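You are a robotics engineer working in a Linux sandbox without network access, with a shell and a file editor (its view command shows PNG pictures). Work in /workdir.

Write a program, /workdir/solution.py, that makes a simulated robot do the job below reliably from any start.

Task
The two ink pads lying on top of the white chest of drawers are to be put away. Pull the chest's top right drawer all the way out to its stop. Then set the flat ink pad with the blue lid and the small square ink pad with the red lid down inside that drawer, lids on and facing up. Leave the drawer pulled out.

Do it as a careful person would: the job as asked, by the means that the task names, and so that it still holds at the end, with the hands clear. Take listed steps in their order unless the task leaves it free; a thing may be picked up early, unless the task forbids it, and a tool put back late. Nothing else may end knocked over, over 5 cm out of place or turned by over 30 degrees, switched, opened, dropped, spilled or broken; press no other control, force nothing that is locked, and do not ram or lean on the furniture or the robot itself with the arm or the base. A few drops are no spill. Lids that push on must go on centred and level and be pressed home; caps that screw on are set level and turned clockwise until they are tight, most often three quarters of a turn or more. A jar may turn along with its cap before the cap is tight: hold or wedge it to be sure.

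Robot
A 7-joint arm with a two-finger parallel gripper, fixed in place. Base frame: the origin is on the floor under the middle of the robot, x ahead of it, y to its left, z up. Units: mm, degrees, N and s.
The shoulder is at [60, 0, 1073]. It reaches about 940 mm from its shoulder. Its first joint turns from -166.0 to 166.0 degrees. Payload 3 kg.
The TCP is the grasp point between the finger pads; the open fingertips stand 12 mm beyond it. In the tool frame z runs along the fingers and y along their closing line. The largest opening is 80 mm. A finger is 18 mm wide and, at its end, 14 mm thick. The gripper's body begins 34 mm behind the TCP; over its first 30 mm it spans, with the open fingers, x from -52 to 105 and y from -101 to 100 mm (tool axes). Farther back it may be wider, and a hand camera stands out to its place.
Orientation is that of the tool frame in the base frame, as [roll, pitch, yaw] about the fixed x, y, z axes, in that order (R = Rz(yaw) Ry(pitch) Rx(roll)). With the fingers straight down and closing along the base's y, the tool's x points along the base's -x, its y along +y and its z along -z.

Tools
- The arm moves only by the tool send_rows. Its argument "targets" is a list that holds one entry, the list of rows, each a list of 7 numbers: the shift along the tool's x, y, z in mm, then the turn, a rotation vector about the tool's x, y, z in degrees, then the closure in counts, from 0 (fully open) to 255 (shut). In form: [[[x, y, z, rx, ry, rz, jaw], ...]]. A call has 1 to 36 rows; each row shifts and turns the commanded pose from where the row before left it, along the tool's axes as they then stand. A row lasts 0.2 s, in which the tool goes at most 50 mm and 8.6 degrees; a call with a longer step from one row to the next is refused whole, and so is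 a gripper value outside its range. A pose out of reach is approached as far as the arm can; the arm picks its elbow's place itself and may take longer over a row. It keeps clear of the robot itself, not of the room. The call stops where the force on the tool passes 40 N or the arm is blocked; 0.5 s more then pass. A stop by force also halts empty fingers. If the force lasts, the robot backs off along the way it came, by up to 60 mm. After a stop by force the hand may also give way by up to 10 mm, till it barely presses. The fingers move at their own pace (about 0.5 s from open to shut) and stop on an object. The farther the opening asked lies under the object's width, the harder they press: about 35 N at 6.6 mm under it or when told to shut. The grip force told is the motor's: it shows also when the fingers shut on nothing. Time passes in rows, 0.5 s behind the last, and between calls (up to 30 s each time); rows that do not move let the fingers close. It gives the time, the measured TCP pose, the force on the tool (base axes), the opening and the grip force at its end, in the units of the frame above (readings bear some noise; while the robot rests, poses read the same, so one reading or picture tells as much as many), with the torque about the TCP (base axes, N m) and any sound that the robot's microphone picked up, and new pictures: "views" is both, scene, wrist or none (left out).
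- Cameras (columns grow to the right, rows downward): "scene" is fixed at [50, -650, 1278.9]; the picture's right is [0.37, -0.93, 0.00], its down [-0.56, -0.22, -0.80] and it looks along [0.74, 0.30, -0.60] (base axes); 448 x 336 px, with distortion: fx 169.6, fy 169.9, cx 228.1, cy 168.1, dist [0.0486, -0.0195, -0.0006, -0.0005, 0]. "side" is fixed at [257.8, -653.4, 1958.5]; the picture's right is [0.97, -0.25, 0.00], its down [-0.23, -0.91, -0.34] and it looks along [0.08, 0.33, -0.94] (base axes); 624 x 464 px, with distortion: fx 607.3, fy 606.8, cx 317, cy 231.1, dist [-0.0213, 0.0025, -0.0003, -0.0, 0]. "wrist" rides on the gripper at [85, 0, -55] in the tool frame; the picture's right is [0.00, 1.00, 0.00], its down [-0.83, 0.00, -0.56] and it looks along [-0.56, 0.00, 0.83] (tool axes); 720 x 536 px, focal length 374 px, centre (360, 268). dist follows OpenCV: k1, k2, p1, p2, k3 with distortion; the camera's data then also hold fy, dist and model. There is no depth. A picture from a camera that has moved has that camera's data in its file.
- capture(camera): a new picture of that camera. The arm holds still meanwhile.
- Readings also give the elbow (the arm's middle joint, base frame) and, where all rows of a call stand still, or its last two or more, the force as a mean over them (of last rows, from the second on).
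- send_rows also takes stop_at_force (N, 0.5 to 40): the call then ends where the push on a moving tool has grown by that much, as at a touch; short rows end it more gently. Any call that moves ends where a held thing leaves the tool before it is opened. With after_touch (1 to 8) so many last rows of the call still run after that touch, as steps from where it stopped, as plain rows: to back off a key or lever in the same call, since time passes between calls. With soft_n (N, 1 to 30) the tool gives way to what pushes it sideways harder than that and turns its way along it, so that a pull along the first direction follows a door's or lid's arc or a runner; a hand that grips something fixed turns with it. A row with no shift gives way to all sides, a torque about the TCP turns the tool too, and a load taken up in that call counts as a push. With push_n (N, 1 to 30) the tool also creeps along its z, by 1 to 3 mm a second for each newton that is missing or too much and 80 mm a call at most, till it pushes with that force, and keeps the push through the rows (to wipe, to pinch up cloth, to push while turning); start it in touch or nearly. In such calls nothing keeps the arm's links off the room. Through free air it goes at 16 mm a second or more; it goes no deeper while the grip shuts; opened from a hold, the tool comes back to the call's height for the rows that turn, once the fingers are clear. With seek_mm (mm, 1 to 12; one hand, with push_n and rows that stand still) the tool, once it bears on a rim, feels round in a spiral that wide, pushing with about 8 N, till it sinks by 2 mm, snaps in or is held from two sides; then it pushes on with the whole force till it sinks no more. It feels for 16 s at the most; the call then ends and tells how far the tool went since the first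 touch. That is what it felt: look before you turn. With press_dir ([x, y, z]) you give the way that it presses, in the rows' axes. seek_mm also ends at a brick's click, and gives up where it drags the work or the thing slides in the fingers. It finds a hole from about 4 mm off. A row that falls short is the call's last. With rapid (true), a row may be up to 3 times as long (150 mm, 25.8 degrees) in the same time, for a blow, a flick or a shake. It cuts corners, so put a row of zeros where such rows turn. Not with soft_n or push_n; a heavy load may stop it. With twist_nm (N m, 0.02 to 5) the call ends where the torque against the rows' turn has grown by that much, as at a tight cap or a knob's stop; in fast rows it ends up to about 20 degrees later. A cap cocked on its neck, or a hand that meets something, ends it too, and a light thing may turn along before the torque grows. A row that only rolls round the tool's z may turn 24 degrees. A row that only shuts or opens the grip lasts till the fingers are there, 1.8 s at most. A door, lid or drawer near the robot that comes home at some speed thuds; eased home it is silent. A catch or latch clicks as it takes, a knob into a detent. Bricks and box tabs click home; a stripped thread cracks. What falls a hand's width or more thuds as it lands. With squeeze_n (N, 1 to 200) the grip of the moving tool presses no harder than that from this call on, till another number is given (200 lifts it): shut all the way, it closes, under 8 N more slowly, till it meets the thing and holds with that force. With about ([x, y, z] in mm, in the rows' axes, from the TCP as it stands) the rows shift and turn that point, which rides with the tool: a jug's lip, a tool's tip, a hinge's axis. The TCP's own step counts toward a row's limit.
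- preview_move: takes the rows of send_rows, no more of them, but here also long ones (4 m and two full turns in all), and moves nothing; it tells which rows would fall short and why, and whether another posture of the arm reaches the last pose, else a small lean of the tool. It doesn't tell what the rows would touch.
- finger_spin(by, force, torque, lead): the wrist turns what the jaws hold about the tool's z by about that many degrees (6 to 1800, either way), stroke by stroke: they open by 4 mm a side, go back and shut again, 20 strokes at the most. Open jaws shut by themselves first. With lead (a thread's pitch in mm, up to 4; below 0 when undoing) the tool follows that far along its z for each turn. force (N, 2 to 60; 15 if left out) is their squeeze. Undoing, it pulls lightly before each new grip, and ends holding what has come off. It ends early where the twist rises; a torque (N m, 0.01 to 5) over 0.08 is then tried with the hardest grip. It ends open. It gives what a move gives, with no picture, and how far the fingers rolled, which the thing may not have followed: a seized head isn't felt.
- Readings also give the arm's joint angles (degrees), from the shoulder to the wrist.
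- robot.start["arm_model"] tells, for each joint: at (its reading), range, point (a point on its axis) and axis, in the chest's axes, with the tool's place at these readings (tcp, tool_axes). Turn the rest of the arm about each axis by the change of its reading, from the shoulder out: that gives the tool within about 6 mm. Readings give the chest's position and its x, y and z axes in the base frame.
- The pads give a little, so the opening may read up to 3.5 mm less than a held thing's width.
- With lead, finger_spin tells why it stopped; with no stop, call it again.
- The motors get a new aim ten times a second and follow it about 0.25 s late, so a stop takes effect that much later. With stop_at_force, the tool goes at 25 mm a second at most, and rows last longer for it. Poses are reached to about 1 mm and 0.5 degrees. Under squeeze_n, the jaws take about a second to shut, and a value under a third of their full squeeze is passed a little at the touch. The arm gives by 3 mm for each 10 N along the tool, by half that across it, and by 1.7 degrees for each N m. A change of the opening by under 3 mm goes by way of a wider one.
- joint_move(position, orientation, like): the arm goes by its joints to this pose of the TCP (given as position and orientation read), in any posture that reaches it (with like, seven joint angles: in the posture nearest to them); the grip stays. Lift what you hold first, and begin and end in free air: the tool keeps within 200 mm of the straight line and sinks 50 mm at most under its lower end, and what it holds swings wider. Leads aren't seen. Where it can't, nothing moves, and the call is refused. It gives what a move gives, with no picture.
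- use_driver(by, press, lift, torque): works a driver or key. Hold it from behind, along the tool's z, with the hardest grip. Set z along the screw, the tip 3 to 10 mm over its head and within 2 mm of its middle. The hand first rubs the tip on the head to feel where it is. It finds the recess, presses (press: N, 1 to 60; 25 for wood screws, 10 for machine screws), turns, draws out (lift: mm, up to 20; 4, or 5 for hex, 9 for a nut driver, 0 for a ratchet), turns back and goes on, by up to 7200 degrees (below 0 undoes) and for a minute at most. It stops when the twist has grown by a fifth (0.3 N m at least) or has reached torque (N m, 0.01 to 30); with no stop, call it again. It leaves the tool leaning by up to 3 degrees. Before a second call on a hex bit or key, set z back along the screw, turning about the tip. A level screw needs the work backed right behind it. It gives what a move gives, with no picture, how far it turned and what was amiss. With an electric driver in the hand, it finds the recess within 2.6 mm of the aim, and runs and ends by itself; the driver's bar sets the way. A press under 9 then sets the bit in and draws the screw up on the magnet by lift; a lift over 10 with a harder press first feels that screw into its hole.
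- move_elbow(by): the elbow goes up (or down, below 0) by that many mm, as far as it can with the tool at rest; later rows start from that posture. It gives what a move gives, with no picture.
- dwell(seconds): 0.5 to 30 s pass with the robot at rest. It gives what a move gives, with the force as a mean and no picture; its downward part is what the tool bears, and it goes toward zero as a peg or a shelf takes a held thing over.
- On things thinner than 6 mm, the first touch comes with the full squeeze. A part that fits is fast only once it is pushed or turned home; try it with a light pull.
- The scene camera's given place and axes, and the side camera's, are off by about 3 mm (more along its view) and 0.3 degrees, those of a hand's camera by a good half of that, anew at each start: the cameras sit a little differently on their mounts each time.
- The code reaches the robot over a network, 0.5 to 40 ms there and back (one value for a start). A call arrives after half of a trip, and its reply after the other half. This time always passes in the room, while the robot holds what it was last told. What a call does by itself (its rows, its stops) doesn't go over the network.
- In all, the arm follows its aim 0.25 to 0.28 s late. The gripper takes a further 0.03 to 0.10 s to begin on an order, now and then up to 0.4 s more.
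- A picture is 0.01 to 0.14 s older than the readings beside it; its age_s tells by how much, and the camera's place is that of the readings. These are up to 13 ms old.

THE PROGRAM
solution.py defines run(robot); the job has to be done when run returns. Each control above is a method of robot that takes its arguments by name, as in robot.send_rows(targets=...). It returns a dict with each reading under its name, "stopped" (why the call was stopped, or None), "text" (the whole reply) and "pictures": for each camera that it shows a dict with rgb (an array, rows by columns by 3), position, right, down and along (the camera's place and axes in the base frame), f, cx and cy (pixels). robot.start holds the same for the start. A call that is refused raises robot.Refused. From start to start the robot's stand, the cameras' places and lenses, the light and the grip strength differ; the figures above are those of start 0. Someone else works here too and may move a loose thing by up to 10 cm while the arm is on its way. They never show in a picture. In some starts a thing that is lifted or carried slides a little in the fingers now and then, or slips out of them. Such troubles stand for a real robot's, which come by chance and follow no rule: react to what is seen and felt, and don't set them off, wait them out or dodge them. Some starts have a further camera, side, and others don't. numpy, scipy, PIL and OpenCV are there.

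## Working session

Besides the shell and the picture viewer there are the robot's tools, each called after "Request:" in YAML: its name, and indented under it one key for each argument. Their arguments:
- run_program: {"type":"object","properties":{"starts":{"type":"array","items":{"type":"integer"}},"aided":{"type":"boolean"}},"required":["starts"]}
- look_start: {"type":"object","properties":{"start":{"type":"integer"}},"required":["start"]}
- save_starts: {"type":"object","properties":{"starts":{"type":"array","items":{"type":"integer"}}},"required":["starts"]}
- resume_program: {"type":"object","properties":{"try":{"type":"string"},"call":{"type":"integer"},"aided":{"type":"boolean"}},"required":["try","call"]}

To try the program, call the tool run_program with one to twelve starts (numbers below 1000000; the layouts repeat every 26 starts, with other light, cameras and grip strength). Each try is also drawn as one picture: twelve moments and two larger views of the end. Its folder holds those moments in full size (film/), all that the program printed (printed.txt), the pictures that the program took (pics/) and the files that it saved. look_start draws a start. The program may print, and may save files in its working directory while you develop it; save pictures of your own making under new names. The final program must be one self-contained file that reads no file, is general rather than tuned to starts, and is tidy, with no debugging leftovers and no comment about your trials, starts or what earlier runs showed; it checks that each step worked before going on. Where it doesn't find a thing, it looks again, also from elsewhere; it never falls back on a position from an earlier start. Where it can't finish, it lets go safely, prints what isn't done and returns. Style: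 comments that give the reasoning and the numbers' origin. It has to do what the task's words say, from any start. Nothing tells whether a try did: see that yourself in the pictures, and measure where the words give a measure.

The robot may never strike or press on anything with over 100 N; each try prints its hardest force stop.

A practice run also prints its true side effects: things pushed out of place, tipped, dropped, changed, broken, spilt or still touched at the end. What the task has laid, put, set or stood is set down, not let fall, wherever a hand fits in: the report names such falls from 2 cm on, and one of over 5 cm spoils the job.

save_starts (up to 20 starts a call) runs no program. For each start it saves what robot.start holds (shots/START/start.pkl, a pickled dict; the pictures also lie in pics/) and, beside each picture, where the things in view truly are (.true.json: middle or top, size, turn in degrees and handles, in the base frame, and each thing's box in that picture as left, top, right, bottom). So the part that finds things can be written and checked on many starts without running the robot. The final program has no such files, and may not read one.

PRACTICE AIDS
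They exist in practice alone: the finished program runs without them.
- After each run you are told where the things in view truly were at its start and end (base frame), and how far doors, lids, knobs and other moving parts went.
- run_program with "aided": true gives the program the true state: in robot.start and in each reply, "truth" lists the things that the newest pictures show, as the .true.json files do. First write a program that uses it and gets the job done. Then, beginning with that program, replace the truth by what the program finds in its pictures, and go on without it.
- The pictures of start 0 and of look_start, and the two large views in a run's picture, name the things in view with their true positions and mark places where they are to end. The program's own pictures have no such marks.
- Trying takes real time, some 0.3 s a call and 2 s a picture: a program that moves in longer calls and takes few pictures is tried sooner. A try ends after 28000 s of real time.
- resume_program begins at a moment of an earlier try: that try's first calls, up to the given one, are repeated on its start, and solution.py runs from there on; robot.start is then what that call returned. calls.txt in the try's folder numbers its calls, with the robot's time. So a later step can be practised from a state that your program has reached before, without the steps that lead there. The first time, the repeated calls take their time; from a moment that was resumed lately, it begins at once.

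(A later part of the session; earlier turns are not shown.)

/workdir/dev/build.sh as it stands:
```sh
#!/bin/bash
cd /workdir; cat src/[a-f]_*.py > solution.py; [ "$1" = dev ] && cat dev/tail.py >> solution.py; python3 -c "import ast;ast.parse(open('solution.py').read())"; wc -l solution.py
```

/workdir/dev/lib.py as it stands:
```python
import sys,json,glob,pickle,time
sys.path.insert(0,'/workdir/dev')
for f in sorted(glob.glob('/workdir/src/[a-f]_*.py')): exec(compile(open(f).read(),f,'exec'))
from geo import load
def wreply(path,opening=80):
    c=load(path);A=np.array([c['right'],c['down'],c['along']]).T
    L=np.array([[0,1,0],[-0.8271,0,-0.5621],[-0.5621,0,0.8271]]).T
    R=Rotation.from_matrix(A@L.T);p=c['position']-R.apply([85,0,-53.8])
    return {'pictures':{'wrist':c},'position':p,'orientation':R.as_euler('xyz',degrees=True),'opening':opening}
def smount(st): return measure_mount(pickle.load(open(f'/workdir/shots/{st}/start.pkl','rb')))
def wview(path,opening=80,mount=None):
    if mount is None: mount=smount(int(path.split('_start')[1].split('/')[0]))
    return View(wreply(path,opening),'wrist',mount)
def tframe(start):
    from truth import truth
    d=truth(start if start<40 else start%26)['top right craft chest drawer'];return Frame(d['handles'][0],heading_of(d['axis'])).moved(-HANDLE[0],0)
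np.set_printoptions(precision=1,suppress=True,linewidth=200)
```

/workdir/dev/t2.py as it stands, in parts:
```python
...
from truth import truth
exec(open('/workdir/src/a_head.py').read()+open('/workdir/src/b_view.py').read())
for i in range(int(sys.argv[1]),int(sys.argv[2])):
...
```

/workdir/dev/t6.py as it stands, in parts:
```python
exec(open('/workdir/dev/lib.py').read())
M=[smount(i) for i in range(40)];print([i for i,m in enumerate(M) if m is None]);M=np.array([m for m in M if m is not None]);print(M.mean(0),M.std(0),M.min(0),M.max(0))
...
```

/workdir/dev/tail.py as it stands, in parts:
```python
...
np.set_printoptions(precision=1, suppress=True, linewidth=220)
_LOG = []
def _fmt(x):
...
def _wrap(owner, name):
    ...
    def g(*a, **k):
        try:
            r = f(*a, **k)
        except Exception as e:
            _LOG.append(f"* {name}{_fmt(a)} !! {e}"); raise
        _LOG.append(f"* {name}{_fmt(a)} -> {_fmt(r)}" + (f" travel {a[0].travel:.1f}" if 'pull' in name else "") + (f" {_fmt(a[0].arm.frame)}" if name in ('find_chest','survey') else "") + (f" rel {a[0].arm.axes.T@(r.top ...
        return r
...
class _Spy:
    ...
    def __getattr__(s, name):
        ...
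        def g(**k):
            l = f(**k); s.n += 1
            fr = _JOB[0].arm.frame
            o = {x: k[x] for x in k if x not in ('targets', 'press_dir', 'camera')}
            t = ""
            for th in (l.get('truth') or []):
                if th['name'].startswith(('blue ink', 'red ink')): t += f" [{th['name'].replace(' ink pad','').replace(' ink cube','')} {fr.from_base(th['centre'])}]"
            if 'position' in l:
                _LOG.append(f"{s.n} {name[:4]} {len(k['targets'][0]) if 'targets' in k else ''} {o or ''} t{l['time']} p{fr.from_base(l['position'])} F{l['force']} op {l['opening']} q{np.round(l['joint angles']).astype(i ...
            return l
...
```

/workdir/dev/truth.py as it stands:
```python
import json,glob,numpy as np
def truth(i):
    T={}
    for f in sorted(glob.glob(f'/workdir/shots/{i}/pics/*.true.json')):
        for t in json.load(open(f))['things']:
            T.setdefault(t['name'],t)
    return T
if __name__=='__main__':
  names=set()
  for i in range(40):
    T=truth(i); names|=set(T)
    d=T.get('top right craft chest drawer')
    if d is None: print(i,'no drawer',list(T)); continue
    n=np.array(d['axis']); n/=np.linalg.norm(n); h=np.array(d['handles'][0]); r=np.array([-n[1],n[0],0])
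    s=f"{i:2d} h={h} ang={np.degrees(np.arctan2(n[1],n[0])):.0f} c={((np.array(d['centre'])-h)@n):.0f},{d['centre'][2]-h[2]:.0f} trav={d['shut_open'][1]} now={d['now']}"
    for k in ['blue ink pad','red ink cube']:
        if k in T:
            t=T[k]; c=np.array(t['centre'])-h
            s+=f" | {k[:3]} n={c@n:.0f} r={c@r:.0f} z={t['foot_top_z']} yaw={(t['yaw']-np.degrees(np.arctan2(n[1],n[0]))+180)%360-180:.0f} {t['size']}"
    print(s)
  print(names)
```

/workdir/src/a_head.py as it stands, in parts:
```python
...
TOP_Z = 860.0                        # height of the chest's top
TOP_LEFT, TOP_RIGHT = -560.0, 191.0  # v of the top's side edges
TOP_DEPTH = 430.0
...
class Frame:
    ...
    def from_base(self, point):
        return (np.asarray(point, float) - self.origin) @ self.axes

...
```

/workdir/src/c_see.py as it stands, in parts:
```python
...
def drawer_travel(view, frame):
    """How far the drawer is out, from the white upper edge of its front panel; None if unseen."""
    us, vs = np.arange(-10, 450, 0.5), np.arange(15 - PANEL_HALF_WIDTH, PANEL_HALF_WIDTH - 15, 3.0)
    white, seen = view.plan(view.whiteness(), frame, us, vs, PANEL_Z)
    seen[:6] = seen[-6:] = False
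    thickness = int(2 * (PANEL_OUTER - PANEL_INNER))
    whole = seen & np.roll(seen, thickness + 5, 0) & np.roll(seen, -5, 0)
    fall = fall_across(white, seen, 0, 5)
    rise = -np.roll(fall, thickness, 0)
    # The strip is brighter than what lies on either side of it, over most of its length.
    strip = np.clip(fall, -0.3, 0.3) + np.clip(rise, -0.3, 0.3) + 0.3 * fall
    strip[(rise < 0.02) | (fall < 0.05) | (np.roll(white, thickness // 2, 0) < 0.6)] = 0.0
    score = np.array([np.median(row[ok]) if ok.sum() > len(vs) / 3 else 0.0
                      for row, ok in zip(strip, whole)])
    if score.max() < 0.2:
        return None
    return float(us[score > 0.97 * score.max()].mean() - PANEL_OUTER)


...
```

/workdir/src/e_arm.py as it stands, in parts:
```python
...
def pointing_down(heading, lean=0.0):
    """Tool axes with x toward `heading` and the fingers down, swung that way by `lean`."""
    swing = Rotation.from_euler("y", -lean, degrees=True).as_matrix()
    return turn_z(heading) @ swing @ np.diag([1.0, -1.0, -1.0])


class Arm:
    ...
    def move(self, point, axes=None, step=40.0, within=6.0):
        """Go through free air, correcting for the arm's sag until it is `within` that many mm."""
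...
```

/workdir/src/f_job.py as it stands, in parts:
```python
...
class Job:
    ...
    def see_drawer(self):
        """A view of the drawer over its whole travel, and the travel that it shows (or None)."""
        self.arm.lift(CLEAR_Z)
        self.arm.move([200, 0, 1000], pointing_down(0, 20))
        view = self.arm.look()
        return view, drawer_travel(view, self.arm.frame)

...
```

View /workdir/dev/v.png

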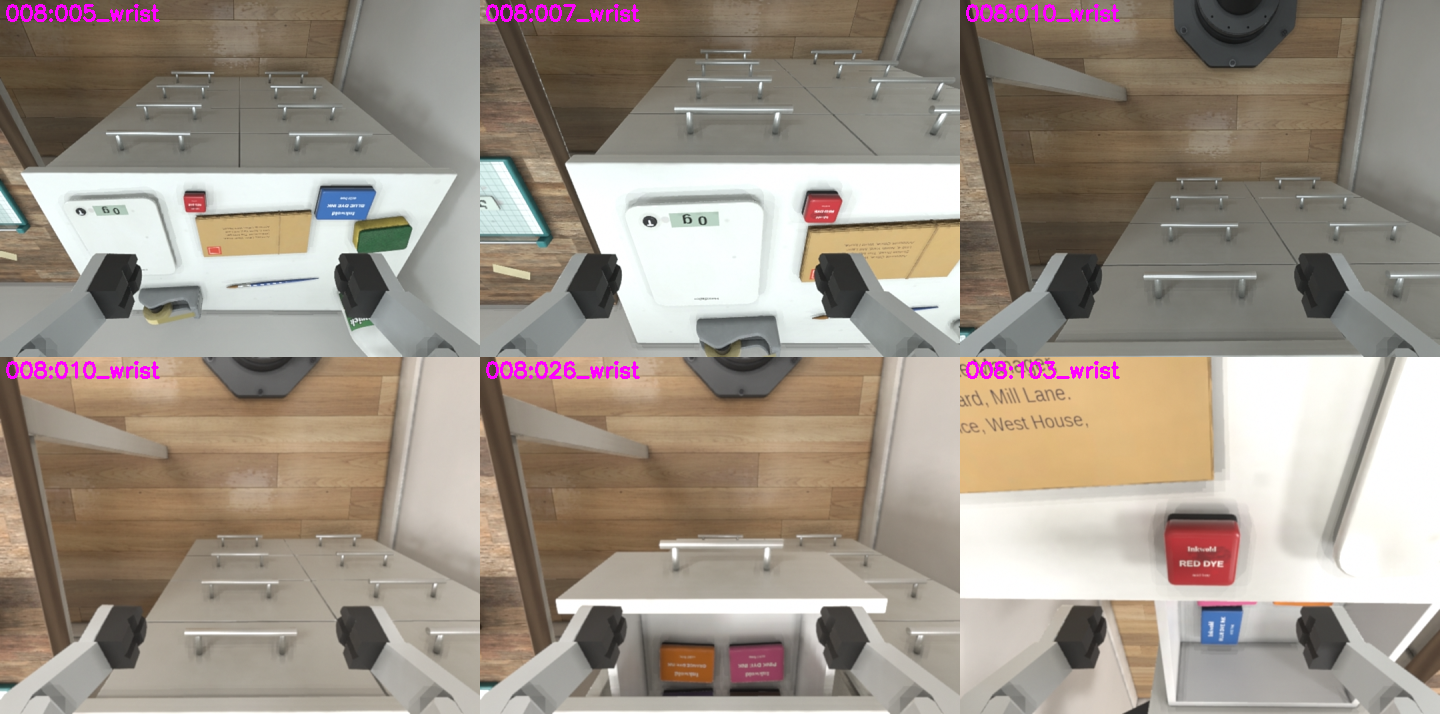

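```bash
cd /workdir && python3 - <<'EOF'
s=open('src/c_see.py').read()
s=s.replace("""    # The strip is brighter than what lies on either side of it, over most of its length.
""","""    # The strip is brighter than what lies on either side of it over three quarters of its
    # length at least, which tells it from the shiny but shorter handles.
""")
s=s.replace("np.median(row[ok]) if","np.percentile(row[ok], 25) if")
open('src/c_see.py','w').write(s)
s=open('src/f_job.py').read()
s=s.replace("self.arm.move([200, 0, 1000], pointing_down(0, 20))","self.arm.move([210, 0, 1040], pointing_down(0, 13))")
open('src/f_job.py','w').write(s)
s=open('src/a_head.py').read()
s=s.replace("-560.0, 191.0","-566.0, 194.0")
open('src/a_head.py','w').write(s)
s=open('dev/tail.py').read()
s=s.replace("q{np.round(l['joint angles']).astype(int)}","q{np.round(l['joint angles']).astype(int)} e{np.round(fr.from_base(l['elbow'])).astype(int)}")
s=s.replace("""_LOG.append(f"* {name}{_fmt(a)} -> ""","""_LOG.append(f"* @{_N[0]} {name}{_fmt(a)} -> """).replace("""_LOG.append(f"* {name}{_fmt(a)} !! ""","""_LOG.append(f"* @{_N[0]} {name}{_fmt(a)} !! """)
s=s.replace("_LOG = []","_LOG = []; _N = [0]").replace("s.n += 1","s.n += 1; _N[0] = s.n")
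open('dev/tail.py','w').write(s)
EOF
cat > dev/rep.py <<'EOF'
# short report of runs: rep.py RUNPREFIX
import re,sys,glob
exec(open('/workdir/dev/lib.py').read())
for d in sorted(glob.glob(f'/workdir/runs/{sys.argv[1]}_start*'),key=lambda d:int(d.split('start')[1])):
    st=int(d.split('start')[1]);T=tframe(st%26)
    try: L=open(d+'/log.txt').read().split('\n')
    except FileNotFoundError: print(d,'no log');continue
    o=f'{st}:';Q=[]
    for l in L:
        m=re.search(r'find_chest.*F\(\[\s*(\S+)\s+(\S+)\s*\],(\S+)\)',l)
        if m: o+=f" frame {T.from_base([float(m[1]),float(m[2]),0])[:2]} {(float(m[3])-T.heading+180)%360-180:.2f}"
        m=re.search(r' q\[(.*?)\]',l)
        if m: Q.append([int(x) for x in m[1].split()])
        m=re.search(r'pull_panel.*travel (\S+)',l)
        if m: o+=' felt '+m[1]
        m=re.search(r'see_drawer.*\( (\S+)\)',l)
        if m: o+=' s'+m[1]
        m=re.search(r'held_lid\( (\w+).*tilt (\S+)\) rel (.*)',l)
        if m: o+=f' {m[1]}{m[3]}t{m[2]}'
        m=re.search(r'@(\d+) (slide|push)\( (\w+).*->',l)
        if m: o+=f' {m[2]}@{m[1]}'
    Q=np.array(Q);print(o,'q4max',Q[:,3].max(),'q7',Q[:,6].min(),Q[:,6].max(),'q2',Q[:,1].min(),Q[:,1].max())
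    seen=set()
    for l in L:
        if '!!' in l:
            k=(l.split()[1],l.split('!!')[1])
            if k not in seen: print('    ',l[:200])
            seen.add(k)
        elif l[:1].isdigit():
            rest=re.sub(r'\[(blue|red).*','',l.split(' e[')[1].split(']',1)[1]).strip()
            if rest and 'changed by as much' not in rest: print('    ',l.split(' F[')[0],rest[:160])
EOF
dev/build.sh dev
```

```text
966 solution.py
```

Request:
run_program:
  starts: [0,2,3,4,5,7]
  aided: true

```text
start 0: the program ran to its end; ended at 172 s after 91 calls; force stops 0; side effects: none; picture: runs/009_start0/film.png
truly, at the start (base frame, mm): top right craft chest drawer middle [490.0, -680.0, 735.0], slid to 0.0 (shut 0.0, open 343.0); blue ink pad middle [681.0, -341.0, 867.0], turned -135.0 degrees; red ink cube middle [488.0, -530.0, 867.0], turned -135.0 degrees; red ink cube lid middle [488.0, -530.0, 874.0], turned -135.0 degrees; kitchen scale tare button middle [352.0, -690.0, 879.0], slid to -0.0 (shut 0.0, open 2.0)
truly, at the end (base frame, mm): top right craft chest drawer middle [248.0, -437.0, 735.0], slid to 343.0 (shut 0.0, open 343.0); blue ink pad middle [258.0, -349.0, 707.0], turned -45.0 degrees; top right craft chest drawer inside top [288.0, -477.0, 699.0], turned -135.0 degrees; red ink cube middle [206.0, -432.0, 707.0], turned -135.0 degrees; red ink cube lid middle [206.0, -432.0, 713.0], turned -135.0 degrees; blue ink pad lid middle [258.0, -349.0, 713.0], turned -45.0 degrees; orange ink pad lid middle [235.0, -509.0, 713.0], turned -138.0 degrees; pink ink pad lid middle [321.0, -423.0, 713.0], turned -132.0 degrees; kitchen scale tare button middle [352.0, -690.0, 879.0], slid to -0.0 (shut 0.0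, open 2.0); orange ink pad middle [235.0, -509.0, 707.0], turned -138.0 degrees; pink ink pad middle [321.0, -423.0, 707.0], turned -132.0 degrees; purple ink pad lid middle [305.0, -580.0, 713.0], turned -132.0 degrees; brown ink pad lid middle [392.0, -494.0, 713.0], turned -135.0 degrees; purple ink pad middle [305.0, -580.0, 707.0], turned -132.0 degrees; brown ink pad middle [392.0, -494.0, 707.0], turned -135.0 degrees; kitchen scale middle [453.0, -707.0, 869.0], turned -132.0 degrees
truly, parts that move: top right craft chest drawer slides from 0 (shut) to 343 (open) mm: 0 at the start, 0 to 343 on the way, 343 at the end; kitchen scale tare button slides from 0 (shut) to 2 (open) mm: -0 at the start, -0 to -0 on the way, -0 at the end; second right craft chest drawer slides from 0 (shut) to 343 (open) mm: 0 at the start, 0 to 0 on the way, 0 at the end; stamp press lid turns from 0 (shut) to 178 (open) degrees: -0 at the start, -0 to -0 on the way, -0 at the end; top left craft chest drawer slides from 0 (shut) to 343 (open) mm: 0 at the start, 0 to 0 on the way, 0 at the end; third right craft chest drawer slides from 0 (shut) to 343 (open) mm: 0 at the start, 0 to 0 on the way, 0 at the end; spray bottle trigger turns from 0 (shut) to 20 (open) degrees: -0 at the start, -0 to -0 on the way, -0 at the end; second left craft chest drawer slides from 0 (shut) to 343 (open) mm: 0 at the start, 0 to 0 on the way, 0 at the end

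start 2: the program ran to its end; ended at 143 s after 95 calls; force stops 2, the hardest at 49 N; side effects: none; picture: runs/009_start2/film.png
truly, at the start (base frame, mm): top right craft chest drawer middle [827.0, -84.0, 735.0], slid to 0.0 (shut 0.0, open 343.0); blue ink pad middle [723.0, 290.0, 867.0], turned -90.0 degrees; kitchen scale tare button middle [737.0, -190.0, 879.0], slid to -0.0 (shut 0.0, open 2.0); gift box lid middle [575.0, -460.0, 816.0], turned -84.0 degrees; red ink cube lid middle [720.0, 20.0, 874.0], turned -90.0 degrees; gift box middle [575.0, -460.0, 800.0], turned -84.0 degrees
truly, at the end (base frame, mm): top right craft chest drawer middle [484.0, -84.0, 735.0], slid to 343.0 (shut 0.0, open 343.0); blue ink pad middle [430.0, -85.0, 707.0], turned 0.0 degrees; top right craft chest drawer inside top [541.0, -84.0, 699.0], turned -90.0 degrees; blue ink pad lid middle [430.0, -85.0, 713.0], turned 0.0 degrees; pink ink pad lid middle [526.0, -22.0, 713.0], turned -87.0 degrees; orange ink pad lid middle [526.0, -144.0, 713.0], turned -93.0 degrees; pink ink pad middle [526.0, -22.0, 707.0], turned -87.0 degrees; orange ink pad middle [526.0, -144.0, 707.0], turned -93.0 degrees; red ink cube lid middle [720.0, 20.0, 874.0], turned -90.0 degrees; brown ink pad lid middle [626.0, -22.0, 713.0], turned -90.0 degrees; purple ink pad lid middle [626.0, -144.0, 713.0], turned -87.0 degrees; brown ink pad middle [626.0, -22.0, 707.0], turned -90.0 degrees; purple ink pad middle [626.0, -144.0, 707.0], turned -87.0 degrees; kitchen scale tare button middle [737.0, -190.0, 879.0], slid to -0.0 (shut 0.0, open 2.0); kitchen scale middle [820.0, -130.0, 869.0], turned -87.0 degrees
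truly, parts that move: top right craft chest drawer slides from 0 (shut) to 343 (open) mm: 0 at the start, 0 to 343 on the way, 343 at the end; kitchen scale tare button slides from 0 (shut) to 2 (open) mm: -0 at the start, -0 to -0 on the way, -0 at the end; second right craft chest drawer slides from 0 (shut) to 343 (open) mm: 0 at the start, 0 to 0 on the way, 0 at the end; stamp press lid turns from 0 (shut) to 178 (open) degrees: -0 at the start, -0 to -0 on the way, -0 at the end; top left craft chest drawer slides from 0 (shut) to 343 (open) mm: 0 at the start, 0 to 0 on the way, 0 at the end; third right craft chest drawer slides from 0 (shut) to 343 (open) mm: 0 at the start, 0 to 0 on the way, 0 at the end; second left craft chest drawer slides from 0 (shut) to 343 (open) mm: 0 at the start, 0 to 0 on the way, 0 at the end
Trying again: a move was stopped: stopped in row 1: the force on the tool passed its limit at 49 N (the readings are from after the stop); the commanded pose is now the measured one.
Trying again: a pose was out of reach.
Trying again: a pose was out of reach.
Trying again: a pose was out of reach.
Trying again: a pose was out of reach.
Trying again: a pose was out of reach.
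Trying again: a pose was out of reach.
Trying again: a pose was out of reach.
Not done: the blue ink pad could not be put away.

start 3: the program ran to its end; ended at 193 s after 108 calls; force stops 0; side effects: none; picture: runs/009_start3/film.png
truly, at the start (base frame, mm): top right craft chest drawer middle [679.0, 561.0, 735.0], slid to 0.0 (shut 0.0, open 343.0); blue ink pad middle [341.0, 752.0, 867.0], turned -45.0 degrees; red ink cube middle [530.0, 559.0, 867.0], turned -45.0 degrees
truly, at the end (base frame, mm): top right craft chest drawer middle [437.0, 319.0, 735.0], slid to 343.0 (shut 0.0, open 343.0); blue ink pad middle [352.0, 333.0, 707.0], turned 45.0 degrees; top right craft chest drawer inside top [477.0, 359.0, 699.0], turned -45.0 degrees; red ink cube lid middle [432.0, 280.0, 713.0], turned -45.0 degrees; blue ink pad lid middle [352.0, 333.0, 713.0], turned 45.0 degrees; orange ink pad lid middle [509.0, 306.0, 713.0], turned -48.0 degrees; pink ink pad lid middle [423.0, 392.0, 713.0], turned -42.0 degrees; kitchen scale tare button middle [690.0, 423.0, 879.0], slid to -0.0 (shut 0.0, open 2.0); orange ink pad middle [509.0, 306.0, 707.0], turned -48.0 degrees; pink ink pad middle [423.0, 392.0, 707.0], turned -42.0 degrees; purple ink pad lid middle [580.0, 376.0, 713.0], turned -42.0 degrees; brown ink pad lid middle [493.0, 463.0, 713.0], turned -45.0 degrees; purple ink pad middle [580.0, 376.0, 707.0], turned -42.0 degrees; brown ink pad middle [493.0, 463.0, 707.0], turned -45.0 degrees; kitchen scale middle [707.0, 524.0, 869.0], turned -42.0 degrees; bundle of envelopes middle [516.0, 700.0, 867.0], turned -41.0 degrees
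truly, parts that move: top right craft chest drawer slides from 0 (shut) to 343 (open) mm: 0 at the start, 0 to 343 on the way, 343 at the end; kitchen scale tare button slides from 0 (shut) to 2 (open) mm: -0 at the start, -0 to -0 on the way, -0 at the end; second right craft chest drawer slides from 0 (shut) to 343 (open) mm: 0 at the start, 0 to 0 on the way, 0 at the end; stamp press lid turns from 0 (shut) to 178 (open) degrees: -0 at the start, -0 to -0 on the way, -0 at the end; top left craft chest drawer slides from 0 (shut) to 343 (open) mm: 0 at the start, 0 to 0 on the way, 0 at the end; third right craft chest drawer slides from 0 (shut) to 343 (open) mm: 0 at the start, 0 to 0 on the way, 0 at the end; second left craft chest drawer slides from 0 (shut) to 343 (open) mm: 0 at the start, 0 to 0 on the way, 0 at the end

start 4: the program ran to its end; ended at 179 s after 97 calls; force stops 0; side effects: none; picture: runs/009_start4/film.png
truly, at the start (base frame, mm): top right craft chest drawer middle [490.0, -680.0, 735.0], slid to 0.0 (shut 0.0, open 343.0); blue ink pad middle [681.0, -341.0, 867.0], turned -135.0 degrees; red ink cube middle [488.0, -530.0, 867.0], turned -135.0 degrees; red ink cube lid middle [488.0, -530.0, 874.0], turned -135.0 degrees; blue ink pad lid middle [681.0, -341.0, 874.0], turned -135.0 degrees; bundle of envelopes middle [629.0, -516.0, 867.0], turned -131.0 degrees; kitchen scale tare button middle [352.0, -690.0, 879.0], slid to -0.0 (shut 0.0, open 2.0)
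truly, at the end (base frame, mm): top right craft chest drawer middle [248.0, -437.0, 735.0], slid to 343.0 (shut 0.0, open 343.0); blue ink pad middle [258.0, -349.0, 707.0], turned -45.0 degrees; top right craft chest drawer inside top [288.0, -477.0, 699.0], turned -135.0 degrees; red ink cube middle [209.0, -432.0, 707.0], turned -135.0 degrees; red ink cube lid middle [209.0, -432.0, 713.0], turned -135.0 degrees; blue ink pad lid middle [258.0, -349.0, 713.0], turned -45.0 degrees; orange ink pad lid middle [235.0, -509.0, 713.0], turned -138.0 degrees; pink ink pad lid middle [321.0, -423.0, 713.0], turned -132.0 degrees; kitchen scale tare button middle [352.0, -690.0, 879.0], slid to -0.0 (shut 0.0, open 2.0); orange ink pad middle [235.0, -509.0, 707.0], turned -138.0 degrees; pink ink pad middle [321.0, -423.0, 707.0], turned -132.0 degrees; purple ink pad lid middle [306.0, -580.0, 713.0], turned -132.0 degrees; brown ink pad lid middle [392.0, -493.0, 713.0], turned -135.0 degrees; purple ink pad middle [306.0, -580.0, 707.0], turned -132.0 degrees; brown ink pad middle [392.0, -493.0, 707.0], turned -135.0 degrees; kitchen scale middle [453.0, -707.0, 869.0], turned -132.0 degrees
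truly, parts that move: top right craft chest drawer slides from 0 (shut) to 343 (open) mm: 0 at the start, 0 to 343 on the way, 343 at the end; kitchen scale tare button slides from 0 (shut) to 2 (open) mm: -0 at the start, -0 to -0 on the way, -0 at the end; second right craft chest drawer slides from 0 (shut) to 343 (open) mm: 0 at the start, 0 to 0 on the way, 0 at the end; stamp press lid turns from 0 (shut) to 178 (open) degrees: -0 at the start, -0 to -0 on the way, -0 at the end; top left craft chest drawer slides from 0 (shut) to 343 (open) mm: 0 at the start, 0 to 0 on the way, 0 at the end; third right craft chest drawer slides from 0 (shut) to 343 (open) mm: 0 at the start, 0 to 0 on the way, 0 at the end; spray bottle trigger turns from 0 (shut) to 20 (open) degrees: -0 at the start, -0 to -0 on the way, -0 at the end; second left craft chest drawer slides from 0 (shut) to 343 (open) mm: 0 at the start, 0 to 0 on the way, 0 at the end

start 5: the program ran to its end; ended at 338 s after 171 calls; force stops 0; side effects: none; picture: runs/009_start5/film.png
truly, at the start (base frame, mm): top right craft chest drawer middle [715.0, 596.0, 735.0], slid to 0.0 (shut 0.0, open 343.0)
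truly, at the end (base frame, mm): top right craft chest drawer middle [472.0, 354.0, 735.0], slid to 343.0 (shut 0.0, open 343.0); top right craft chest drawer inside top [513.0, 394.0, 699.0], turned -45.0 degrees; kitchen scale tare button middle [726.0, 458.0, 879.0], slid to -0.0 (shut 0.0, open 2.0); kitchen scale middle [742.0, 559.0, 869.0], turned -42.0 degrees; purple ink pad lid middle [615.0, 411.0, 713.0], turned -42.0 degrees; brown ink pad lid middle [529.0, 498.0, 713.0], turned -45.0 degrees; bundle of envelopes middle [552.0, 735.0, 867.0], turned -41.0 degrees; tape dispenser middle [849.0, 750.0, 896.0], turned -40.0 degrees; orange ink pad lid middle [544.0, 341.0, 713.0], turned -48.0 degrees; orange ink pad middle [544.0, 341.0, 707.0], turned -48.0 degrees; gift box lid middle [803.0, 152.0, 816.0], turned -39.0 degrees; stamp press lid middle [968.0, 275.0, 797.0], turned to -0.0 degrees (shut 0.0, open 178.0); pink ink pad lid middle [458.0, 427.0, 713.0], turned -42.0 degrees; gift box middle [803.0, 152.0, 800.0], turned -39.0 degrees; stamp press middle [974.0, 281.0, 792.0], turned -45.0 degrees; pink ink pad middle [458.0, 427.0, 707.0], turned -42.0 degrees
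truly, parts that move: top right craft chest drawer slides from 0 (shut) to 343 (open) mm: 0 at the start, 0 to 343 on the way, 343 at the end; kitchen scale tare button slides from 0 (shut) to 2 (open) mm: -0 at the start, -0 to -0 on the way, -0 at the end; second right craft chest drawer slides from 0 (shut) to 343 (open) mm: 0 at the start, 0 to 0 on the way, 0 at the end; stamp press lid turns from 0 (shut) to 178 (open) degrees: -0 at the start, -0 to -0 on the way, -0 at the end; top left craft chest drawer slides from 0 (shut) to 343 (open) mm: 0 at the start, 0 to 0 on the way, 0 at the end; third right craft chest drawer slides from 0 (shut) to 343 (open) mm: 0 at the start, 0 to 0 on the way, 0 at the end; second left craft chest drawer slides from 0 (shut) to 343 (open) mm: 0 at the start, 0 to 0 on the way, 0 at the end
Trying again: the red ink pad did not come to stand.
Trying again: the red ink pad was not found.
Trying again: the red ink pad was not found.
Trying again: the red ink pad was not found.
Trying again: the red ink pad was not found.
Trying again: the red ink pad was not found.
Trying again: the red ink pad was not found.
Trying again: the red ink pad was not found.
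Not done: the red ink pad could not be put away.

start 7: the program ran to its end; ended at 270 s after 156 calls; force stops 1, the hardest at 40 N; side effects: none; picture: runs/009_start7/film.png
truly, at the start (base frame, mm): top right craft chest drawer middle [609.0, 632.0, 735.0], slid to 0.0 (shut 0.0, open 343.0); blue ink pad middle [270.0, 822.0, 867.0], turned -45.0 degrees; red ink cube middle [460.0, 629.0, 867.0], turned -45.0 degrees; red ink cube lid middle [460.0, 629.0, 874.0], turned -45.0 degrees; kitchen scale tare button middle [620.0, 493.0, 879.0], slid to -0.0 (shut 0.0, open 2.0); kitchen scale middle [636.0, 594.0, 869.0], turned -42.0 degrees
truly, at the end (base frame, mm): top right craft chest drawer middle [366.0, 389.0, 735.0], slid to 343.0 (shut 0.0, open 343.0); blue ink pad middle [282.0, 401.0, 707.0], turned 45.0 degrees; top right craft chest drawer inside top [407.0, 429.0, 699.0], turned -45.0 degrees; red ink cube middle [355.0, 355.0, 707.0], turned -45.0 degrees; red ink cube lid middle [355.0, 355.0, 713.0], turned -45.0 degrees; blue ink pad lid middle [282.0, 401.0, 713.0], turned 45.0 degrees; orange ink pad lid middle [438.0, 376.0, 713.0], turned -48.0 degrees; pink ink pad lid middle [352.0, 462.0, 713.0], turned -42.0 degrees; kitchen scale tare button middle [620.0, 493.0, 879.0], slid to -0.0 (shut 0.0, open 2.0); orange ink pad middle [438.0, 376.0, 707.0], turned -48.0 degrees; pink ink pad middle [352.0, 462.0, 707.0], turned -42.0 degrees; purple ink pad lid middle [509.0, 447.0, 713.0], turned -42.0 degrees; brown ink pad lid middle [423.0, 533.0, 713.0], turned -45.0 degrees; purple ink pad middle [509.0, 447.0, 707.0], turned -42.0 degrees; brown ink pad middle [423.0, 533.0, 707.0], turned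 -45.0 degrees; kitchen scale middle [636.0, 594.0, 869.0], turned -42.0 degrees
truly, parts that move: top right craft chest drawer slides from 0 (shut) to 343 (open) mm: 0 at the start, 0 to 343 on the way, 343 at the end; kitchen scale tare button slides from 0 (shut) to 2 (open) mm: -0 at the start, -0 to -0 on the way, -0 at the end; second right craft chest drawer slides from 0 (shut) to 343 (open) mm: 0 at the start, 0 to 0 on the way, 0 at the end; top left craft chest drawer slides from 0 (shut) to 343 (open) mm: 0 at the start, 0 to 0 on the way, 0 at the end; third right craft chest drawer slides from 0 (shut) to 343 (open) mm: 0 at the start, 0 to 0 on the way, 0 at the end; stamp press lid turns from 0 (shut) to 178 (open) degrees: -0 at the start, -0 to -0 on the way, -0 at the end; second left craft chest drawer slides from 0 (shut) to 343 (open) mm: 0 at the start, 0 to 0 on the way, 0 at the end
Pulling the drawer again: the fingers missed the handle.
Trying again: a move was stopped: stopped in row 2: the held thing left the tool; the commanded pose is now the measured one.
Trying again: a move was stopped: stopped in row 2: the held thing left the tool; the commanded pose is now the measured one.
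```

```bash
cd /workdir && python3 dev/rep.py 009; cat > dev/lg.sh <<'EOF'
#!/bin/bash
# lg.sh RUN FROM TO : calls FROM..TO of the log, shortened
awk -v a=$2 -v b=$3 '{n=($1=="*")?substr($2,2)+0:$1+0; if($2=="plan")n=m; m=n; if(n>=a&&n<=b)print}' /workdir/runs/$1/log.txt | sed -E "s/ send / /; s/stopped in row ([0-9]+): the force on the tool changed.{0,45}/TOUCH \1 /; s/\{'stop_at_force': ([0-9]+)\}/feel\1/; s/\{'views': 'wrist'\}/look/; s/ +/ /g" | sed -E "${4:-s/ \[(blue|red).*//}" | cut -c1-230
EOF
chmod +x dev/lg.sh
```

```text
0: frame [-1.   0.4] 0.07 sNone s143.0 felt 345.7 s344.0 s344.0 blu[-9.   0.  -1.9]t7.5 s344.0 red[-0. -0. -6.]t0.4 s343.8 q4max 155 q7 -206 10 q2 -27 55
2: frame [-1.6 -0.9] -0.19 sNone s142.8 felt 346.1 s344.2 s344.2 blu[-7.2  0.  -7.5]t1.4 q4max 173 q7 -209 8 q2 -51 47
     51 send 25 {'stop_at_force': 3} t103.1 p[228.3 -24.8 731.5] stopped in row 19: the force on the tool passed its limit at 40 N (the readings are from a
     58 send 1  t109.9 p[233.7  41.2 744.3] stopped in row 1: the force on the tool passed its limit at 49 N (the readings are from af
     * @58 touch_lid( blu Lid([236.2   3.7 719. ],0.3,tilt 0.0) [ 0. 47. 12.]) !! a move was stopped: stopped in row 1: the force on the tool passed its limit at 49 N (the readings are from after the stop)
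     * @64 locate( blu) !! a pose was out of reach
     * @69 locate( blu) !! a pose was out of reach
     * @74 locate( blu) !! a pose was out of reach
     * @79 locate( blu) !! a pose was out of reach
     * @84 locate( blu) !! a pose was out of reach
     * @89 locate( blu) !! a pose was out of reach
     * @94 locate( blu) !! a pose was out of reach
     * @95 put_away( blu -1) !! the blue ink pad could not be put away
3: frame [-3.4  0.6] -0.04 sNone s141.8 felt 347.7 s344.5 s344.2 slide@46 blu[-6.7 -0.  -3.8]t1.2 s344.5 red[ 0.8  0.  -5.1]t1.9 s344.2 q4max 155 q7 -187 45 q2 -21 66
4: frame [-1.9  0.1] 0.00 sNone s143.5 felt 346.8 s344.2 s344.2 blu[-8.6 -0.  -7.8]t0.4 s344.2 red[-0.  0. -6.]t0.3 s344.0 q4max 156 q7 -206 11 q2 -32 55
5: frame [-1.4 -0.6] -0.10 sNone s142.5 felt 346.1 s344.2 s343.5 slide@48 blu[-9.4 -0.   7. ]t19.9 s344.2 red[-0. -0. -6.]t0.1 q4max 147 q7 -209 17 q2 -63 73
     89 send 1  t164.4 p[ -54.2 -102.3  874.3] pop
     * @96 set_down( red [214.  24.]) !! the red ink pad did not come to stand
     * @110 locate( red) !! the red ink pad was not found
     * @120 locate( red) !! the red ink pad was not found
     * @130 locate( red) !! the red ink pad was not found
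     * @140 locate( red) !! the red ink pad was not found
     * @150 locate( red) !! the red ink pad was not found
     * @160 locate( red) !! the red ink pad was not found
     * @170 locate( red) !! the red ink pad was not found
     * @171 put_away( red 1) !! the red ink pad could not be put away
7: frame [-0.9 -0.2] 0.08 sNone sNone s142.5 felt 346.0 s344.0 s344.2 slide@59 slide@71 blu[-8.7  0.  -4.6]t1.7 s344.2 red[ 0.  0. -6.]t0.1 s344.2 q4max 154 q7 -185 88 q2 -54 59
     15 send 1  t27.7 p[ 20.9  -0.7 750.1] stopped in row 1: the force on the tool passed its limit at 40 N (the readings are from af
     * @18 pull_handle() !! the fingers missed the handle
     82 send 2  t148.1 p[ -28.5 -197.   915.2] stopped in row 2: the held thing left the tool; the commanded pose is now the measured one
     * @82 set_down( blu [236. -24.]) !! a move was stopped: stopped in row 2: the held thing left the tool; the commanded pose is now the measured one
     125 send 2  t223.3 p[ -55.4 -102.2  914.6] stopped in row 2: the held thing left the tool; the commanded pose is now the measured one
     * @125 set_down( red [214.  24.]) !! a move was stopped: stopped in row 2: the held thing left the tool; the commanded pose is now the measured one
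```

```bash
cd /workdir && dev/lg.sh 009_start2 41 64; echo; dev/lg.sh 009_start5 84 97 's/\[blue[^]]*\]\]//g; s/ e\[[^]]*\]//'; echo; dev/lg.sh 009_start7 11 16;  dev/lg.sh 009_start7 34 90 | grep '^\*' | grep -v hover
```

```text
41 2 t84.2 p[ -56.8 -365.3 901.9] F[-0.6, -0.1, -0.5] op 80.0 q[ 4 44 25 83 -20 58 -57] e[ 336 -136 1250]
42 1 t85.0 p[ -56.6 -366.6 899.6] F[0.1, -0.1, 0.3] op 80.0 q[ 4 44 24 83 -20 57 -56] e[ 337 -135 1248]
43 9 feel4 t87.4 p[ -54.6 -367.7 872.7] F[-0.2, 1.0, 0.3] op 80.0 q[ 5 46 24 84 -21 55 -56] e[ 330 -137 1236]
44 1 t88.8 p[ -54.7 -367.8 872.8] F[0.6, 0.1, 0.1] op 67.6 q[ 5 46 24 84 -21 55 -55] e[ 330 -137 1236]
* @44 pick( blu Lid([ -56.5 -372.9 880. ],90.2,tilt 0.0) 90.2) -> None
45 2 t89.8 p[ -55.6 -366.9 915.1] F[-0.7, 0.8, -1.4] op 67.6 q[ 4 43 25 83 -20 59 -56] e[ 339 -138 1255]
46 12 t93.0 p[-55.2 -24.2 914.2] F[1.2, 0.1, -0.1] op 67.6 q[ -39 37 39 99 -28 54 -168] e[ 385 29 1288]
47 10 t95.7 p[227.1 -23.4 918.3] F[0.0, 0.6, -1.4] op 67.6 q[ -54 -18 48 158 22 36 -205] e[ 583 -153 1391]
48 5 t97.2 p[229.3 -22.3 778.2] F[0.4, 0.8, -0.4] op 67.6 q[ -47 19 28 154 -46 12 -155] e[ 456 23 1348]
49 1 t98.0 p[227.9 -23.7 780.3] F[0.0, 1.0, -1.4] op 67.6 q[ -48 19 29 154 -45 13 -156] e[ 458 16 1349]
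50 1 look t98.8 p[228. -23.8 780.2] F[-0.4, 0.3, -1.4] op 67.6 q[ -48 19 29 154 -45 13 -156] e[ 458 16 1349]
* @50 held_lid( blu) -> Lid([235.3 -23.8 787.7],-179.8,tilt 1.4) rel [-7.2 0. -7.5]
51 25 feel3 t103.1 p[228.3 -24.8 731.5] F[-0.2, 0.0, -0.1] op 25.1 q[ -34 28 13 149 -59 7 -144] e[ 412 25 1316] stopped in row 19: the force on the tool passed its limit at 40 N (the readings are from a
52 1 t104.2 p[228.2 -24.8 731.5] F[-0.1, -0.4, -0.1] op 79.5 q[ -34 28 13 149 -59 7 -144] e[ 412 25 1316]
53 2 t105.2 p[227.6 -23.7 769.7] F[-0.3, 0.0, 0.2] op 79.5 q[ -44 21 24 153 -48 11 -154] e[ 449 21 1344]
* @53 set_down( blu [236. -24.]) -> None
54 1 t105.9 p[227.6 -23.6 769.8] F[-0.2, -1.2, 0.2] op 79.5 q[ -44 21 24 153 -48 11 -154] e[ 451 20 1342]
55 1 look t106.7 p[227.6 -23.6 769.7] F[0.3, -0.2, 0.4] op 79.5 q[ -44 21 24 153 -48 11 -154] e[ 451 20 1342]
56 1 t107.6 p[227.6 -23.6 769.7] F[0.0, 0.0, 0.0] op 79.5 q[ -44 21 24 153 -48 11 -154] e[ 451 20 1342]
57 4 t109.0 p[235.5 41.3 742.6] F[0.3, 23.3, -3.8] op 79.5 q[ -44 26 14 149 -57 8 -155] e[ 441 50 1320]
58 1 t109.9 p[233.7 41.2 744.3] F[2.2, 2.3, -0.7] op 79.5 q[ -42 25 13 149 -58 9 -154] e[ 440 43 1324] stopped in row 1: the force on the tool passed its limit at 49 N (the readings are from af
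* @58 touch_lid( blu Lid([236.2 3.7 719. ],0.3,tilt 0.0) [ 0. 47. 12.]) !! a move was stopped: stopped in row 1: the force on the tool passed its limit at 49 N (the readings are from after the stop); the commanded pose is now the 
* @58 press_home( blu -46) !! a move was stopped: stopped in row 1: the force on the tool passed its limit at 49 N (the readings are from after the stop); the commanded pose is now the measured one
59 1 t111.2 p[234.6 41.5 744.1] F[0.6, -0.2, 0.2] op 79.5 q[ -42 26 13 149 -58 9 -154] e[ 434 47 1322]
60 8 t113.3 p[236.2 43.3 930. ] F[-0.2, -0.4, -0.2] op 79.5 q[ -53 -16 37 158 14 36 -209] e[ 580 -129 1394]
61 1 t114.1 p[235.8 43.3 930.1] F[-0.1, 0.0, -0.3] op 79.5 q[ -53 -16 37 157 13 36 -208] e[ 581 -130 1395]
62 6 t118.3 p[263.8 -13.1 983.5] F[-0.1, -0.2, -0.5] op 79.5 q[ 24 -51 -53 173 -69 33 -141] e[ 772 69 1310]
63 2 t119.0 p[264.1 -13.5 983.6] F[0.5, 0.0, -1.0] op 79.5 q[ 24 -51 -53 173 -69 33 -141] e[ 776 68 1309]
64 2 t119.8 p[264.1 -13.5 983.5] F[-0.9, -0.9, 0.5] op 79.5 q[ 24 -51 -53 173 -69 33 -141] e[ 776 68 1309]
* @64 locate( blu) !! a pose was out of reach

84 5 t157.9 p[ -54.6 -106.1 925.4] F[-0.5, -0.3, 0.6] op 79.9 q[-113 -59 146 55 30 73 -187]  [red lid [ -55.3 -103.5 874. ]]
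85 1 look t158.6 p[ -54.6 -105.6 925.4] F[0.6, -0.6, 0.0] op 79.9 q[-112 -59 146 56 30 73 -187]  [red [ -55.3 -103.5 867. ]] [red lid [ -55.3 -103.5 874. ]] 
* @85 hover( red Lid([ -54.9 -104. 880. ],0.3,tilt 0.0) [-0. -0. 0.] ) -> Lid([ -54.9 -103.7 880. ],90.3,tilt 0.0)
86 1 t159.7 p[ -54.6 -105.5 925.4] F[0.2, -0.5, -0.9] op 54.0 q[-112 -59 146 56 30 73 -187]  [red [ -55.3 -103.5 867. ]] [red lid [ -55.3 -103.5 874. ]] 
87 2 t160.6 p[ -55.3 -103. 899.8] F[0.0, -0.2, 0.6] op 54.0 q[-111 -62 143 56 34 72 -188]  [red [ -55.3 -103.5 867. ]] [red lid [ -55.3 -103.5 874. ]] 
88 9 feel4 t163.0 p[ -54.2 -102.3 873.8] F[0.0, 0.3, 1.4] op 54.0 q[-111 -63 144 57 35 69 -188]  [red [ -55.3 -103.5 867. ]] [red lid [ -55.3 -103.5 874. ]] 
89 1 t164.4 p[ -54.2 -102.3 874.3] F[-0.6, -0.3, 0.1] op 37.6 q[-111 -63 144 57 35 69 -188] pop  [red [ -54.6 -102.8 868. ]] [red lid [ -54.6 -102.8 874. ]] 
* @89 pick( red Lid([ -54.9 -104. 880. ],0.3,tilt 0.0) 180.3) -> None
90 2 t165.6 p[ -54.3 -103.5 916.2] F[-0.4, 0.4, 0.0] op 37.6 q[-111 -60 142 56 34 73 -188]  [red [ -55.3 -103.5 910. ]] [red lid [ -55.3 -103.5 916. ]] 
91 5 t167.1 p[-55.2 24.7 914.5] F[-0.4, -0.2, -0.7] op 37.6 q[-120 -61 141 56 36 73 -198]  [red [-56.2 24.5 908. ]] [red lid [-56.2 24.5 915. ]] 
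92 9 t169.5 p[215.2 23.5 911.9] F[0.0, 0.6, 0.2] op 37.6 q[ -83 -16 121 134 21 40 -202]  [red [213.9 23.6 901. ]] [red lid [213.9 23.6 912. ]] 
93 5 t171.0 p[212.4 25.3 781.4] F[-0.3, -0.4, 0.3] op 37.6 q[-114 -30 156 132 30 24 -208]  [red [211.8 25.7 771. ]] [red lid [211.8 25.7 781. ]] 
94 1 t171.8 p[214.3 24.8 779.9] F[-1.1, -0.1, 0.1] op 37.6 q[-114 -30 156 132 30 24 -209]  [red [213.9 25. 769. ]] [red lid [213.9 25. 780. ]] 
95 1 look t172.5 p[214.1 24.8 780. ] F[0.5, 0.3, 0.1] op 37.6 q[-114 -30 156 132 30 24 -209]  [red [213.9 25. 769. ]] [red lid [213.9 25. 780. ]] 
* @95 held_lid( red) -> Lid([214.1 24.8 786. ],-179.9,tilt 0.1) rel [-0. -0. -6.]
96 25 feel3 t177.6 p[212.3 23.4 720.4] F[0.2, 0.1, -0.8] op 37.6 q[-121 -38 164 128 31 18 -208]  [red [211.1 23.6 710. ]] [red lid [211.1 23.6 720. ]] 
* @96 set_down( red [214. 24.]) !! the red ink pad did not come to stand
97 1 t178.5 p[212.3 23.4 720.5] F[0.2, 0.8, 0.0] op 79.9 q[-121 -38 164 128 31 18 -208]  [red [211.8 24.3 707. ]] [red lid [211.8 24.3 714. ]] 

11 18 t21.7 p[114.2 -30.8 899.9] F[0.0, 0.4, -0.9] op 79.9 q[ 77 21 -9 137 -120 67 67] e[ 503 -31 1335]
12 4 t23.1 p[ 68.8 -23.4 759.8] F[-0.3, -0.3, 0.2] op 79.9 q[ 74 47 -8 118 -122 68 76] e[ 415 -74 1228]
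13 1 t23.9 p[ 66.9 -24.9 758.1] F[-0.6, 0.4, 0.3] op 79.9 q[ 74 48 -8 118 -123 68 76] e[ 414 -71 1226]
14 11 feel8 t26.6 p[ 20.8 -0.3 751.3] F[0.4, 0.1, 0.6] op 79.9 q[ 72 52 -10 110 -126 63 75] e[ 398 -61 1203]
15 1 t27.7 p[ 20.9 -0.7 750.1] F[-0.7, 0.3, -0.4] op 26.8 q[ 72 52 -10 110 -126 63 75] e[ 395 -60 1205] stopped in row 1: the force on the tool passed its limit at 40 N (the readings are from af
16 1 t29.2 p[ 20.8 -0.6 750.1] F[0.3, 0.0, -1.0] op 80.1 q[ 72 52 -10 110 -126 63 75] e[ 395 -60 1205]
* @40 pull_panel() -> True travel 346.0
* @43 see_drawer() -> ( 344.0)
* @43 open_drawer() -> None
* @45 see_drawer() -> ( 344.2)
* @45 choose_spot( blu -1) -> [236. -24.]
* @48 locate( blu) -> (Lid([ -58.2 -373.7 880. ],90.1,tilt 0.0) )
* plan -> (90.1 ([ -42. -362.] [ -44. -212.] [ -30. -204.]))
* @53 touch_lid( blu Lid([ -58.3 -373.7 880. ],90.3,tilt 0.0) [-2.8 -1.6 14.7]) -> None
* @59 slide( blu Lid([ -58.2 -373.7 880. ],90.1,tilt 0.0) ([ -42. -362.] [ -44. -212.] [ -30. -204.])) -> None
* @63 locate( blu) -> (Lid([ -31.7 -205. 880. ],90.3,tilt 0.0) )
* plan -> (90.3 ([ -26. -204.]))
* @68 touch_lid( blu Lid([ -30.9 -204.5 880. ],91.0,tilt 0.0) [ 0. 0. 12.]) -> None
* @71 slide( blu Lid([ -31.7 -205. 880. ],90.3,tilt 0.0) ([ -26. -204.])) -> None
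* @75 locate( blu) -> (Lid([ -28.6 -205.1 880. ],90.3,tilt 0.0) )
* plan -> (90.3 ())
* @81 pick( blu Lid([ -28.6 -205.1 880. ],90.3,tilt 0.0) 90.3) -> None
* @82 set_down( blu [236. -24.]) !! a move was stopped: stopped in row 2: the held thing left the tool; the commanded pose is now the measured one
* @88 locate( blu) -> (Lid([ -28.5 -206.5 880. ],89.6,tilt 0.0) )
* plan -> (89.6 ())
```

```bash
cd /workdir && python3 - <<'EOF'
import sys;sys.path.insert(0,'dev')
from truth import truth
T=truth(4)
for k in T:
    if 'ink' in k: print({a:b for a,b in T[k].items() if a!='box'})
EOF
grep -E "^(48|50|51|52) " runs/009_start2/log.txt | sed -E 's/ F\[.*e\[[^]]*\]//; s/\[red.*?\]\] //' | cut -c1-420
grep -E "^[0-9]" runs/009_start5/log.txt | sed -E 's/ send.* p\[/ p[/; s/ F\[.* q\[/ q[/; s/ e\[.*//; s/ +/ /g' | sed -n '1p;3p;5p;8p;11,12p;18,19p;24p;30,31p;36p;38p;52,54p;62,66p;76,79p;82,84p'; grep -E "^(6[0-9]) " runs/009_start5/log.txt | sed -E 's/ F\[.*e\[[^]]*\]//; s/\[red [^]]*\]\]//g; s/ +/ /g' | cut -c1-200
```

```text
{'name': 'blue ink pad', 'centre': [681.0, -341.0, 867.0], 'size': [94.0, 68.0, 15.0], 'yaw': -135.0, 'tilt': 0, 'foot_top_z': [860.0, 875.0]}
{'name': 'red ink cube', 'centre': [488.0, -530.0, 867.0], 'size': [38.0, 38.0, 15.0], 'yaw': -135.0, 'tilt': 0, 'foot_top_z': [860.0, 875.0]}
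{'name': 'red ink cube lid', 'centre': [488.0, -530.0, 874.0], 'size': [38.0, 38.0, 12.0], 'yaw': -135.0, 'tilt': 0, 'foot_top_z': [868.0, 880.0]}
{'name': 'blue ink pad lid', 'centre': [681.0, -341.0, 874.0], 'size': [94.0, 68.0, 12.0], 'yaw': -135.0, 'tilt': 0, 'foot_top_z': [868.0, 880.0]}
48 send 5  t97.2 p[229.3 -22.3 778.2]   [blue [235.1 -22.3 773. ]] [blue lid [235.1 -22.3 780. ]] [red lid [ -54.6 -103.3  874. ]]
50 send 1 {'views': 'wrist'} t98.8 p[228.  -23.8 780.2]   [blue [234.2 -24.3 775. ]] [blue lid [234.2 -24.3 781. ]] [red lid [ -54.6 -103.3  874. ]]
51 send 25 {'stop_at_force': 3} t103.1 p[228.3 -24.8 731.5] stopped in row 19: the force on the tool passed its limit at 40 N (the readings are from a  [blue [235.1 -15.3 707. ]] [blue lid [235.1 -15.3 713. ]] [red lid [ -54.6 -103.3  874. ]]
52 send 1  t104.2 p[228.2 -24.8 731.5]   [blue [235.1   2.7 707. ]] [blue lid [235.1   2.7 713. ]] [red lid [ -54.6 -103.3  874. ]]
1 p[ 402.2 81. 1149.2] q[ 28 -39 -12 142 -8 76 -53]
3 p[ 150. -186.6 1173.1] q[39 6 22 97 -2 78 17]
5 p[ 59.6 18. 1047.2] q[28 22 14 93 -6 66 -1]
8 p[ 209.3 2.1 1041. ] q[ 26 4 15 116 -2 73 -3]
11 p[113.6 30.1 898.7] q[ -2 30 30 128 120 55 -71]
12 p[ 67.8 24.9 759.5] q[ 5 55 24 109 118 55 -79]
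18 p[202.9 18.6 953.5] q[ -8 8 32 147 121 62 -65]
19 p[ 208.1 1.6 1035.8] q[ 6 5 36 117 -4 72 -2]
24 p[ 87.6 -0.9 826.9] q[ 17 44 28 95 -24 60 10]
30 p[293.2 -0.3 931.7] q[ 2 -2 38 141 0 52 -5]
31 p[ 210.6 -2.3 1036.7] q[ 3 4 39 117 -3 72 -2]
36 p[ -24.1 -348.6 1001.1] q[ 26 55 58 82 -68 39 -146]
38 p[ -59.4 -375.4 939.8] q[ 40 68 55 58 -61 52 -158]
52 p[ 14.7 -287.1 1000. ] q[ 14 46 59 98 -69 33 -139]
53 p[ -25.2 -293.8 923.9] q[ 44 65 43 49 -40 77 -59]
54 p[ -25.2 -293.7 924. ] q[ 44 65 43 49 -40 77 -59]
62 p[-50. -23.1 914.7] q[ 16 65 55 59 -50 76 -163]
63 p[227.1 -23. 915.6] q[ -38 36 81 134 -48 51 -149]
64 p[228.4 -23.2 780.4] q[ -18 45 55 131 -66 40 -138]
65 p[228.6 -22.9 780.7] q[ -18 45 55 131 -66 40 -138]
66 p[226.1 -23.9 713.1] q[ -11 54 46 126 -75 37 -133]
76 p[236. -22.4 730.7] q[ -13 50 48 129 -73 36 -134]
77 p[236.5 -24.5 928.5] q[ -42 33 86 136 -44 50 -151]
78 p[236.2 -23.8 930.1] q[ -43 33 86 136 -44 50 -151]
79 p[ 210.4 -0.9 1039.8] q[-64 -16 100 117 13 74 -15]
82 p[-17.4 -92.7 999.4] q[-114 -28 163 105 22 15 -196]
83 p[-17. -93.6 999.1] q[-114 -28 163 105 22 15 -196]
84 p[ -54.6 -106.1 925.4] q[-113 -59 146 55 30 73 -187]
60 send 1 t111.2 p[ -23.9 -292.3 873.8] [blue [ -23.8 -300. 868. ]] [blue lid [ -23.8 -300. 874. ]] 
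61 send 2 t112.1 p[ -24.3 -293.1 914.7] [blue [ -23.8 -301.4 908. ]] [blue lid [ -23.8 -301.4 915. ]] 
62 send 12 t115.2 p[-50. -23.1 914.7] [blue [-41.3 -22.8 909. ]] [blue lid [-41.3 -22.8 915. ]] 
63 send 10 t117.9 p[227.1 -23. 915.6] [blue [235.2 -23.1 909. ]] [blue lid [235.2 -23.1 916. ]] 
64 send 5 t119.4 p[228.4 -23.2 780.4] [blue [236.6 -23.1 774. ]] [blue lid [236.6 -23.1 781. ]] 
65 send 1 {'views': 'wrist'} t120.2 p[228.6 -22.9 780.7] [blue [237.3 -22.3 774. ]] [blue lid [237.3 -22.3 781. ]] 
66 send 25 {'stop_at_force': 3} t125.9 p[226.1 -23.9 713.1] stopped in row 25: the force on the tool changed by as much as was asked; the commanded po [blue [234.5 -23.8 707. ]] [blue lid [234.5 -23.8
67 send 1 t126.8 p[226.1 -23.9 713. ] [blue [234.5 -23.8 707. ]] [blue lid [234.5 -23.8 713. ]] 
68 send 3 t128.0 p[228.1 -23.5 769.3] [blue [234.5 -23.8 707. ]] [blue lid [234.5 -23.8 713. ]] 
69 send 1 t128.7 p[228. -23.5 768.9] [blue [234.5 -23.8 707. ]] [blue lid [234.5 -23.8 713. ]] 
```

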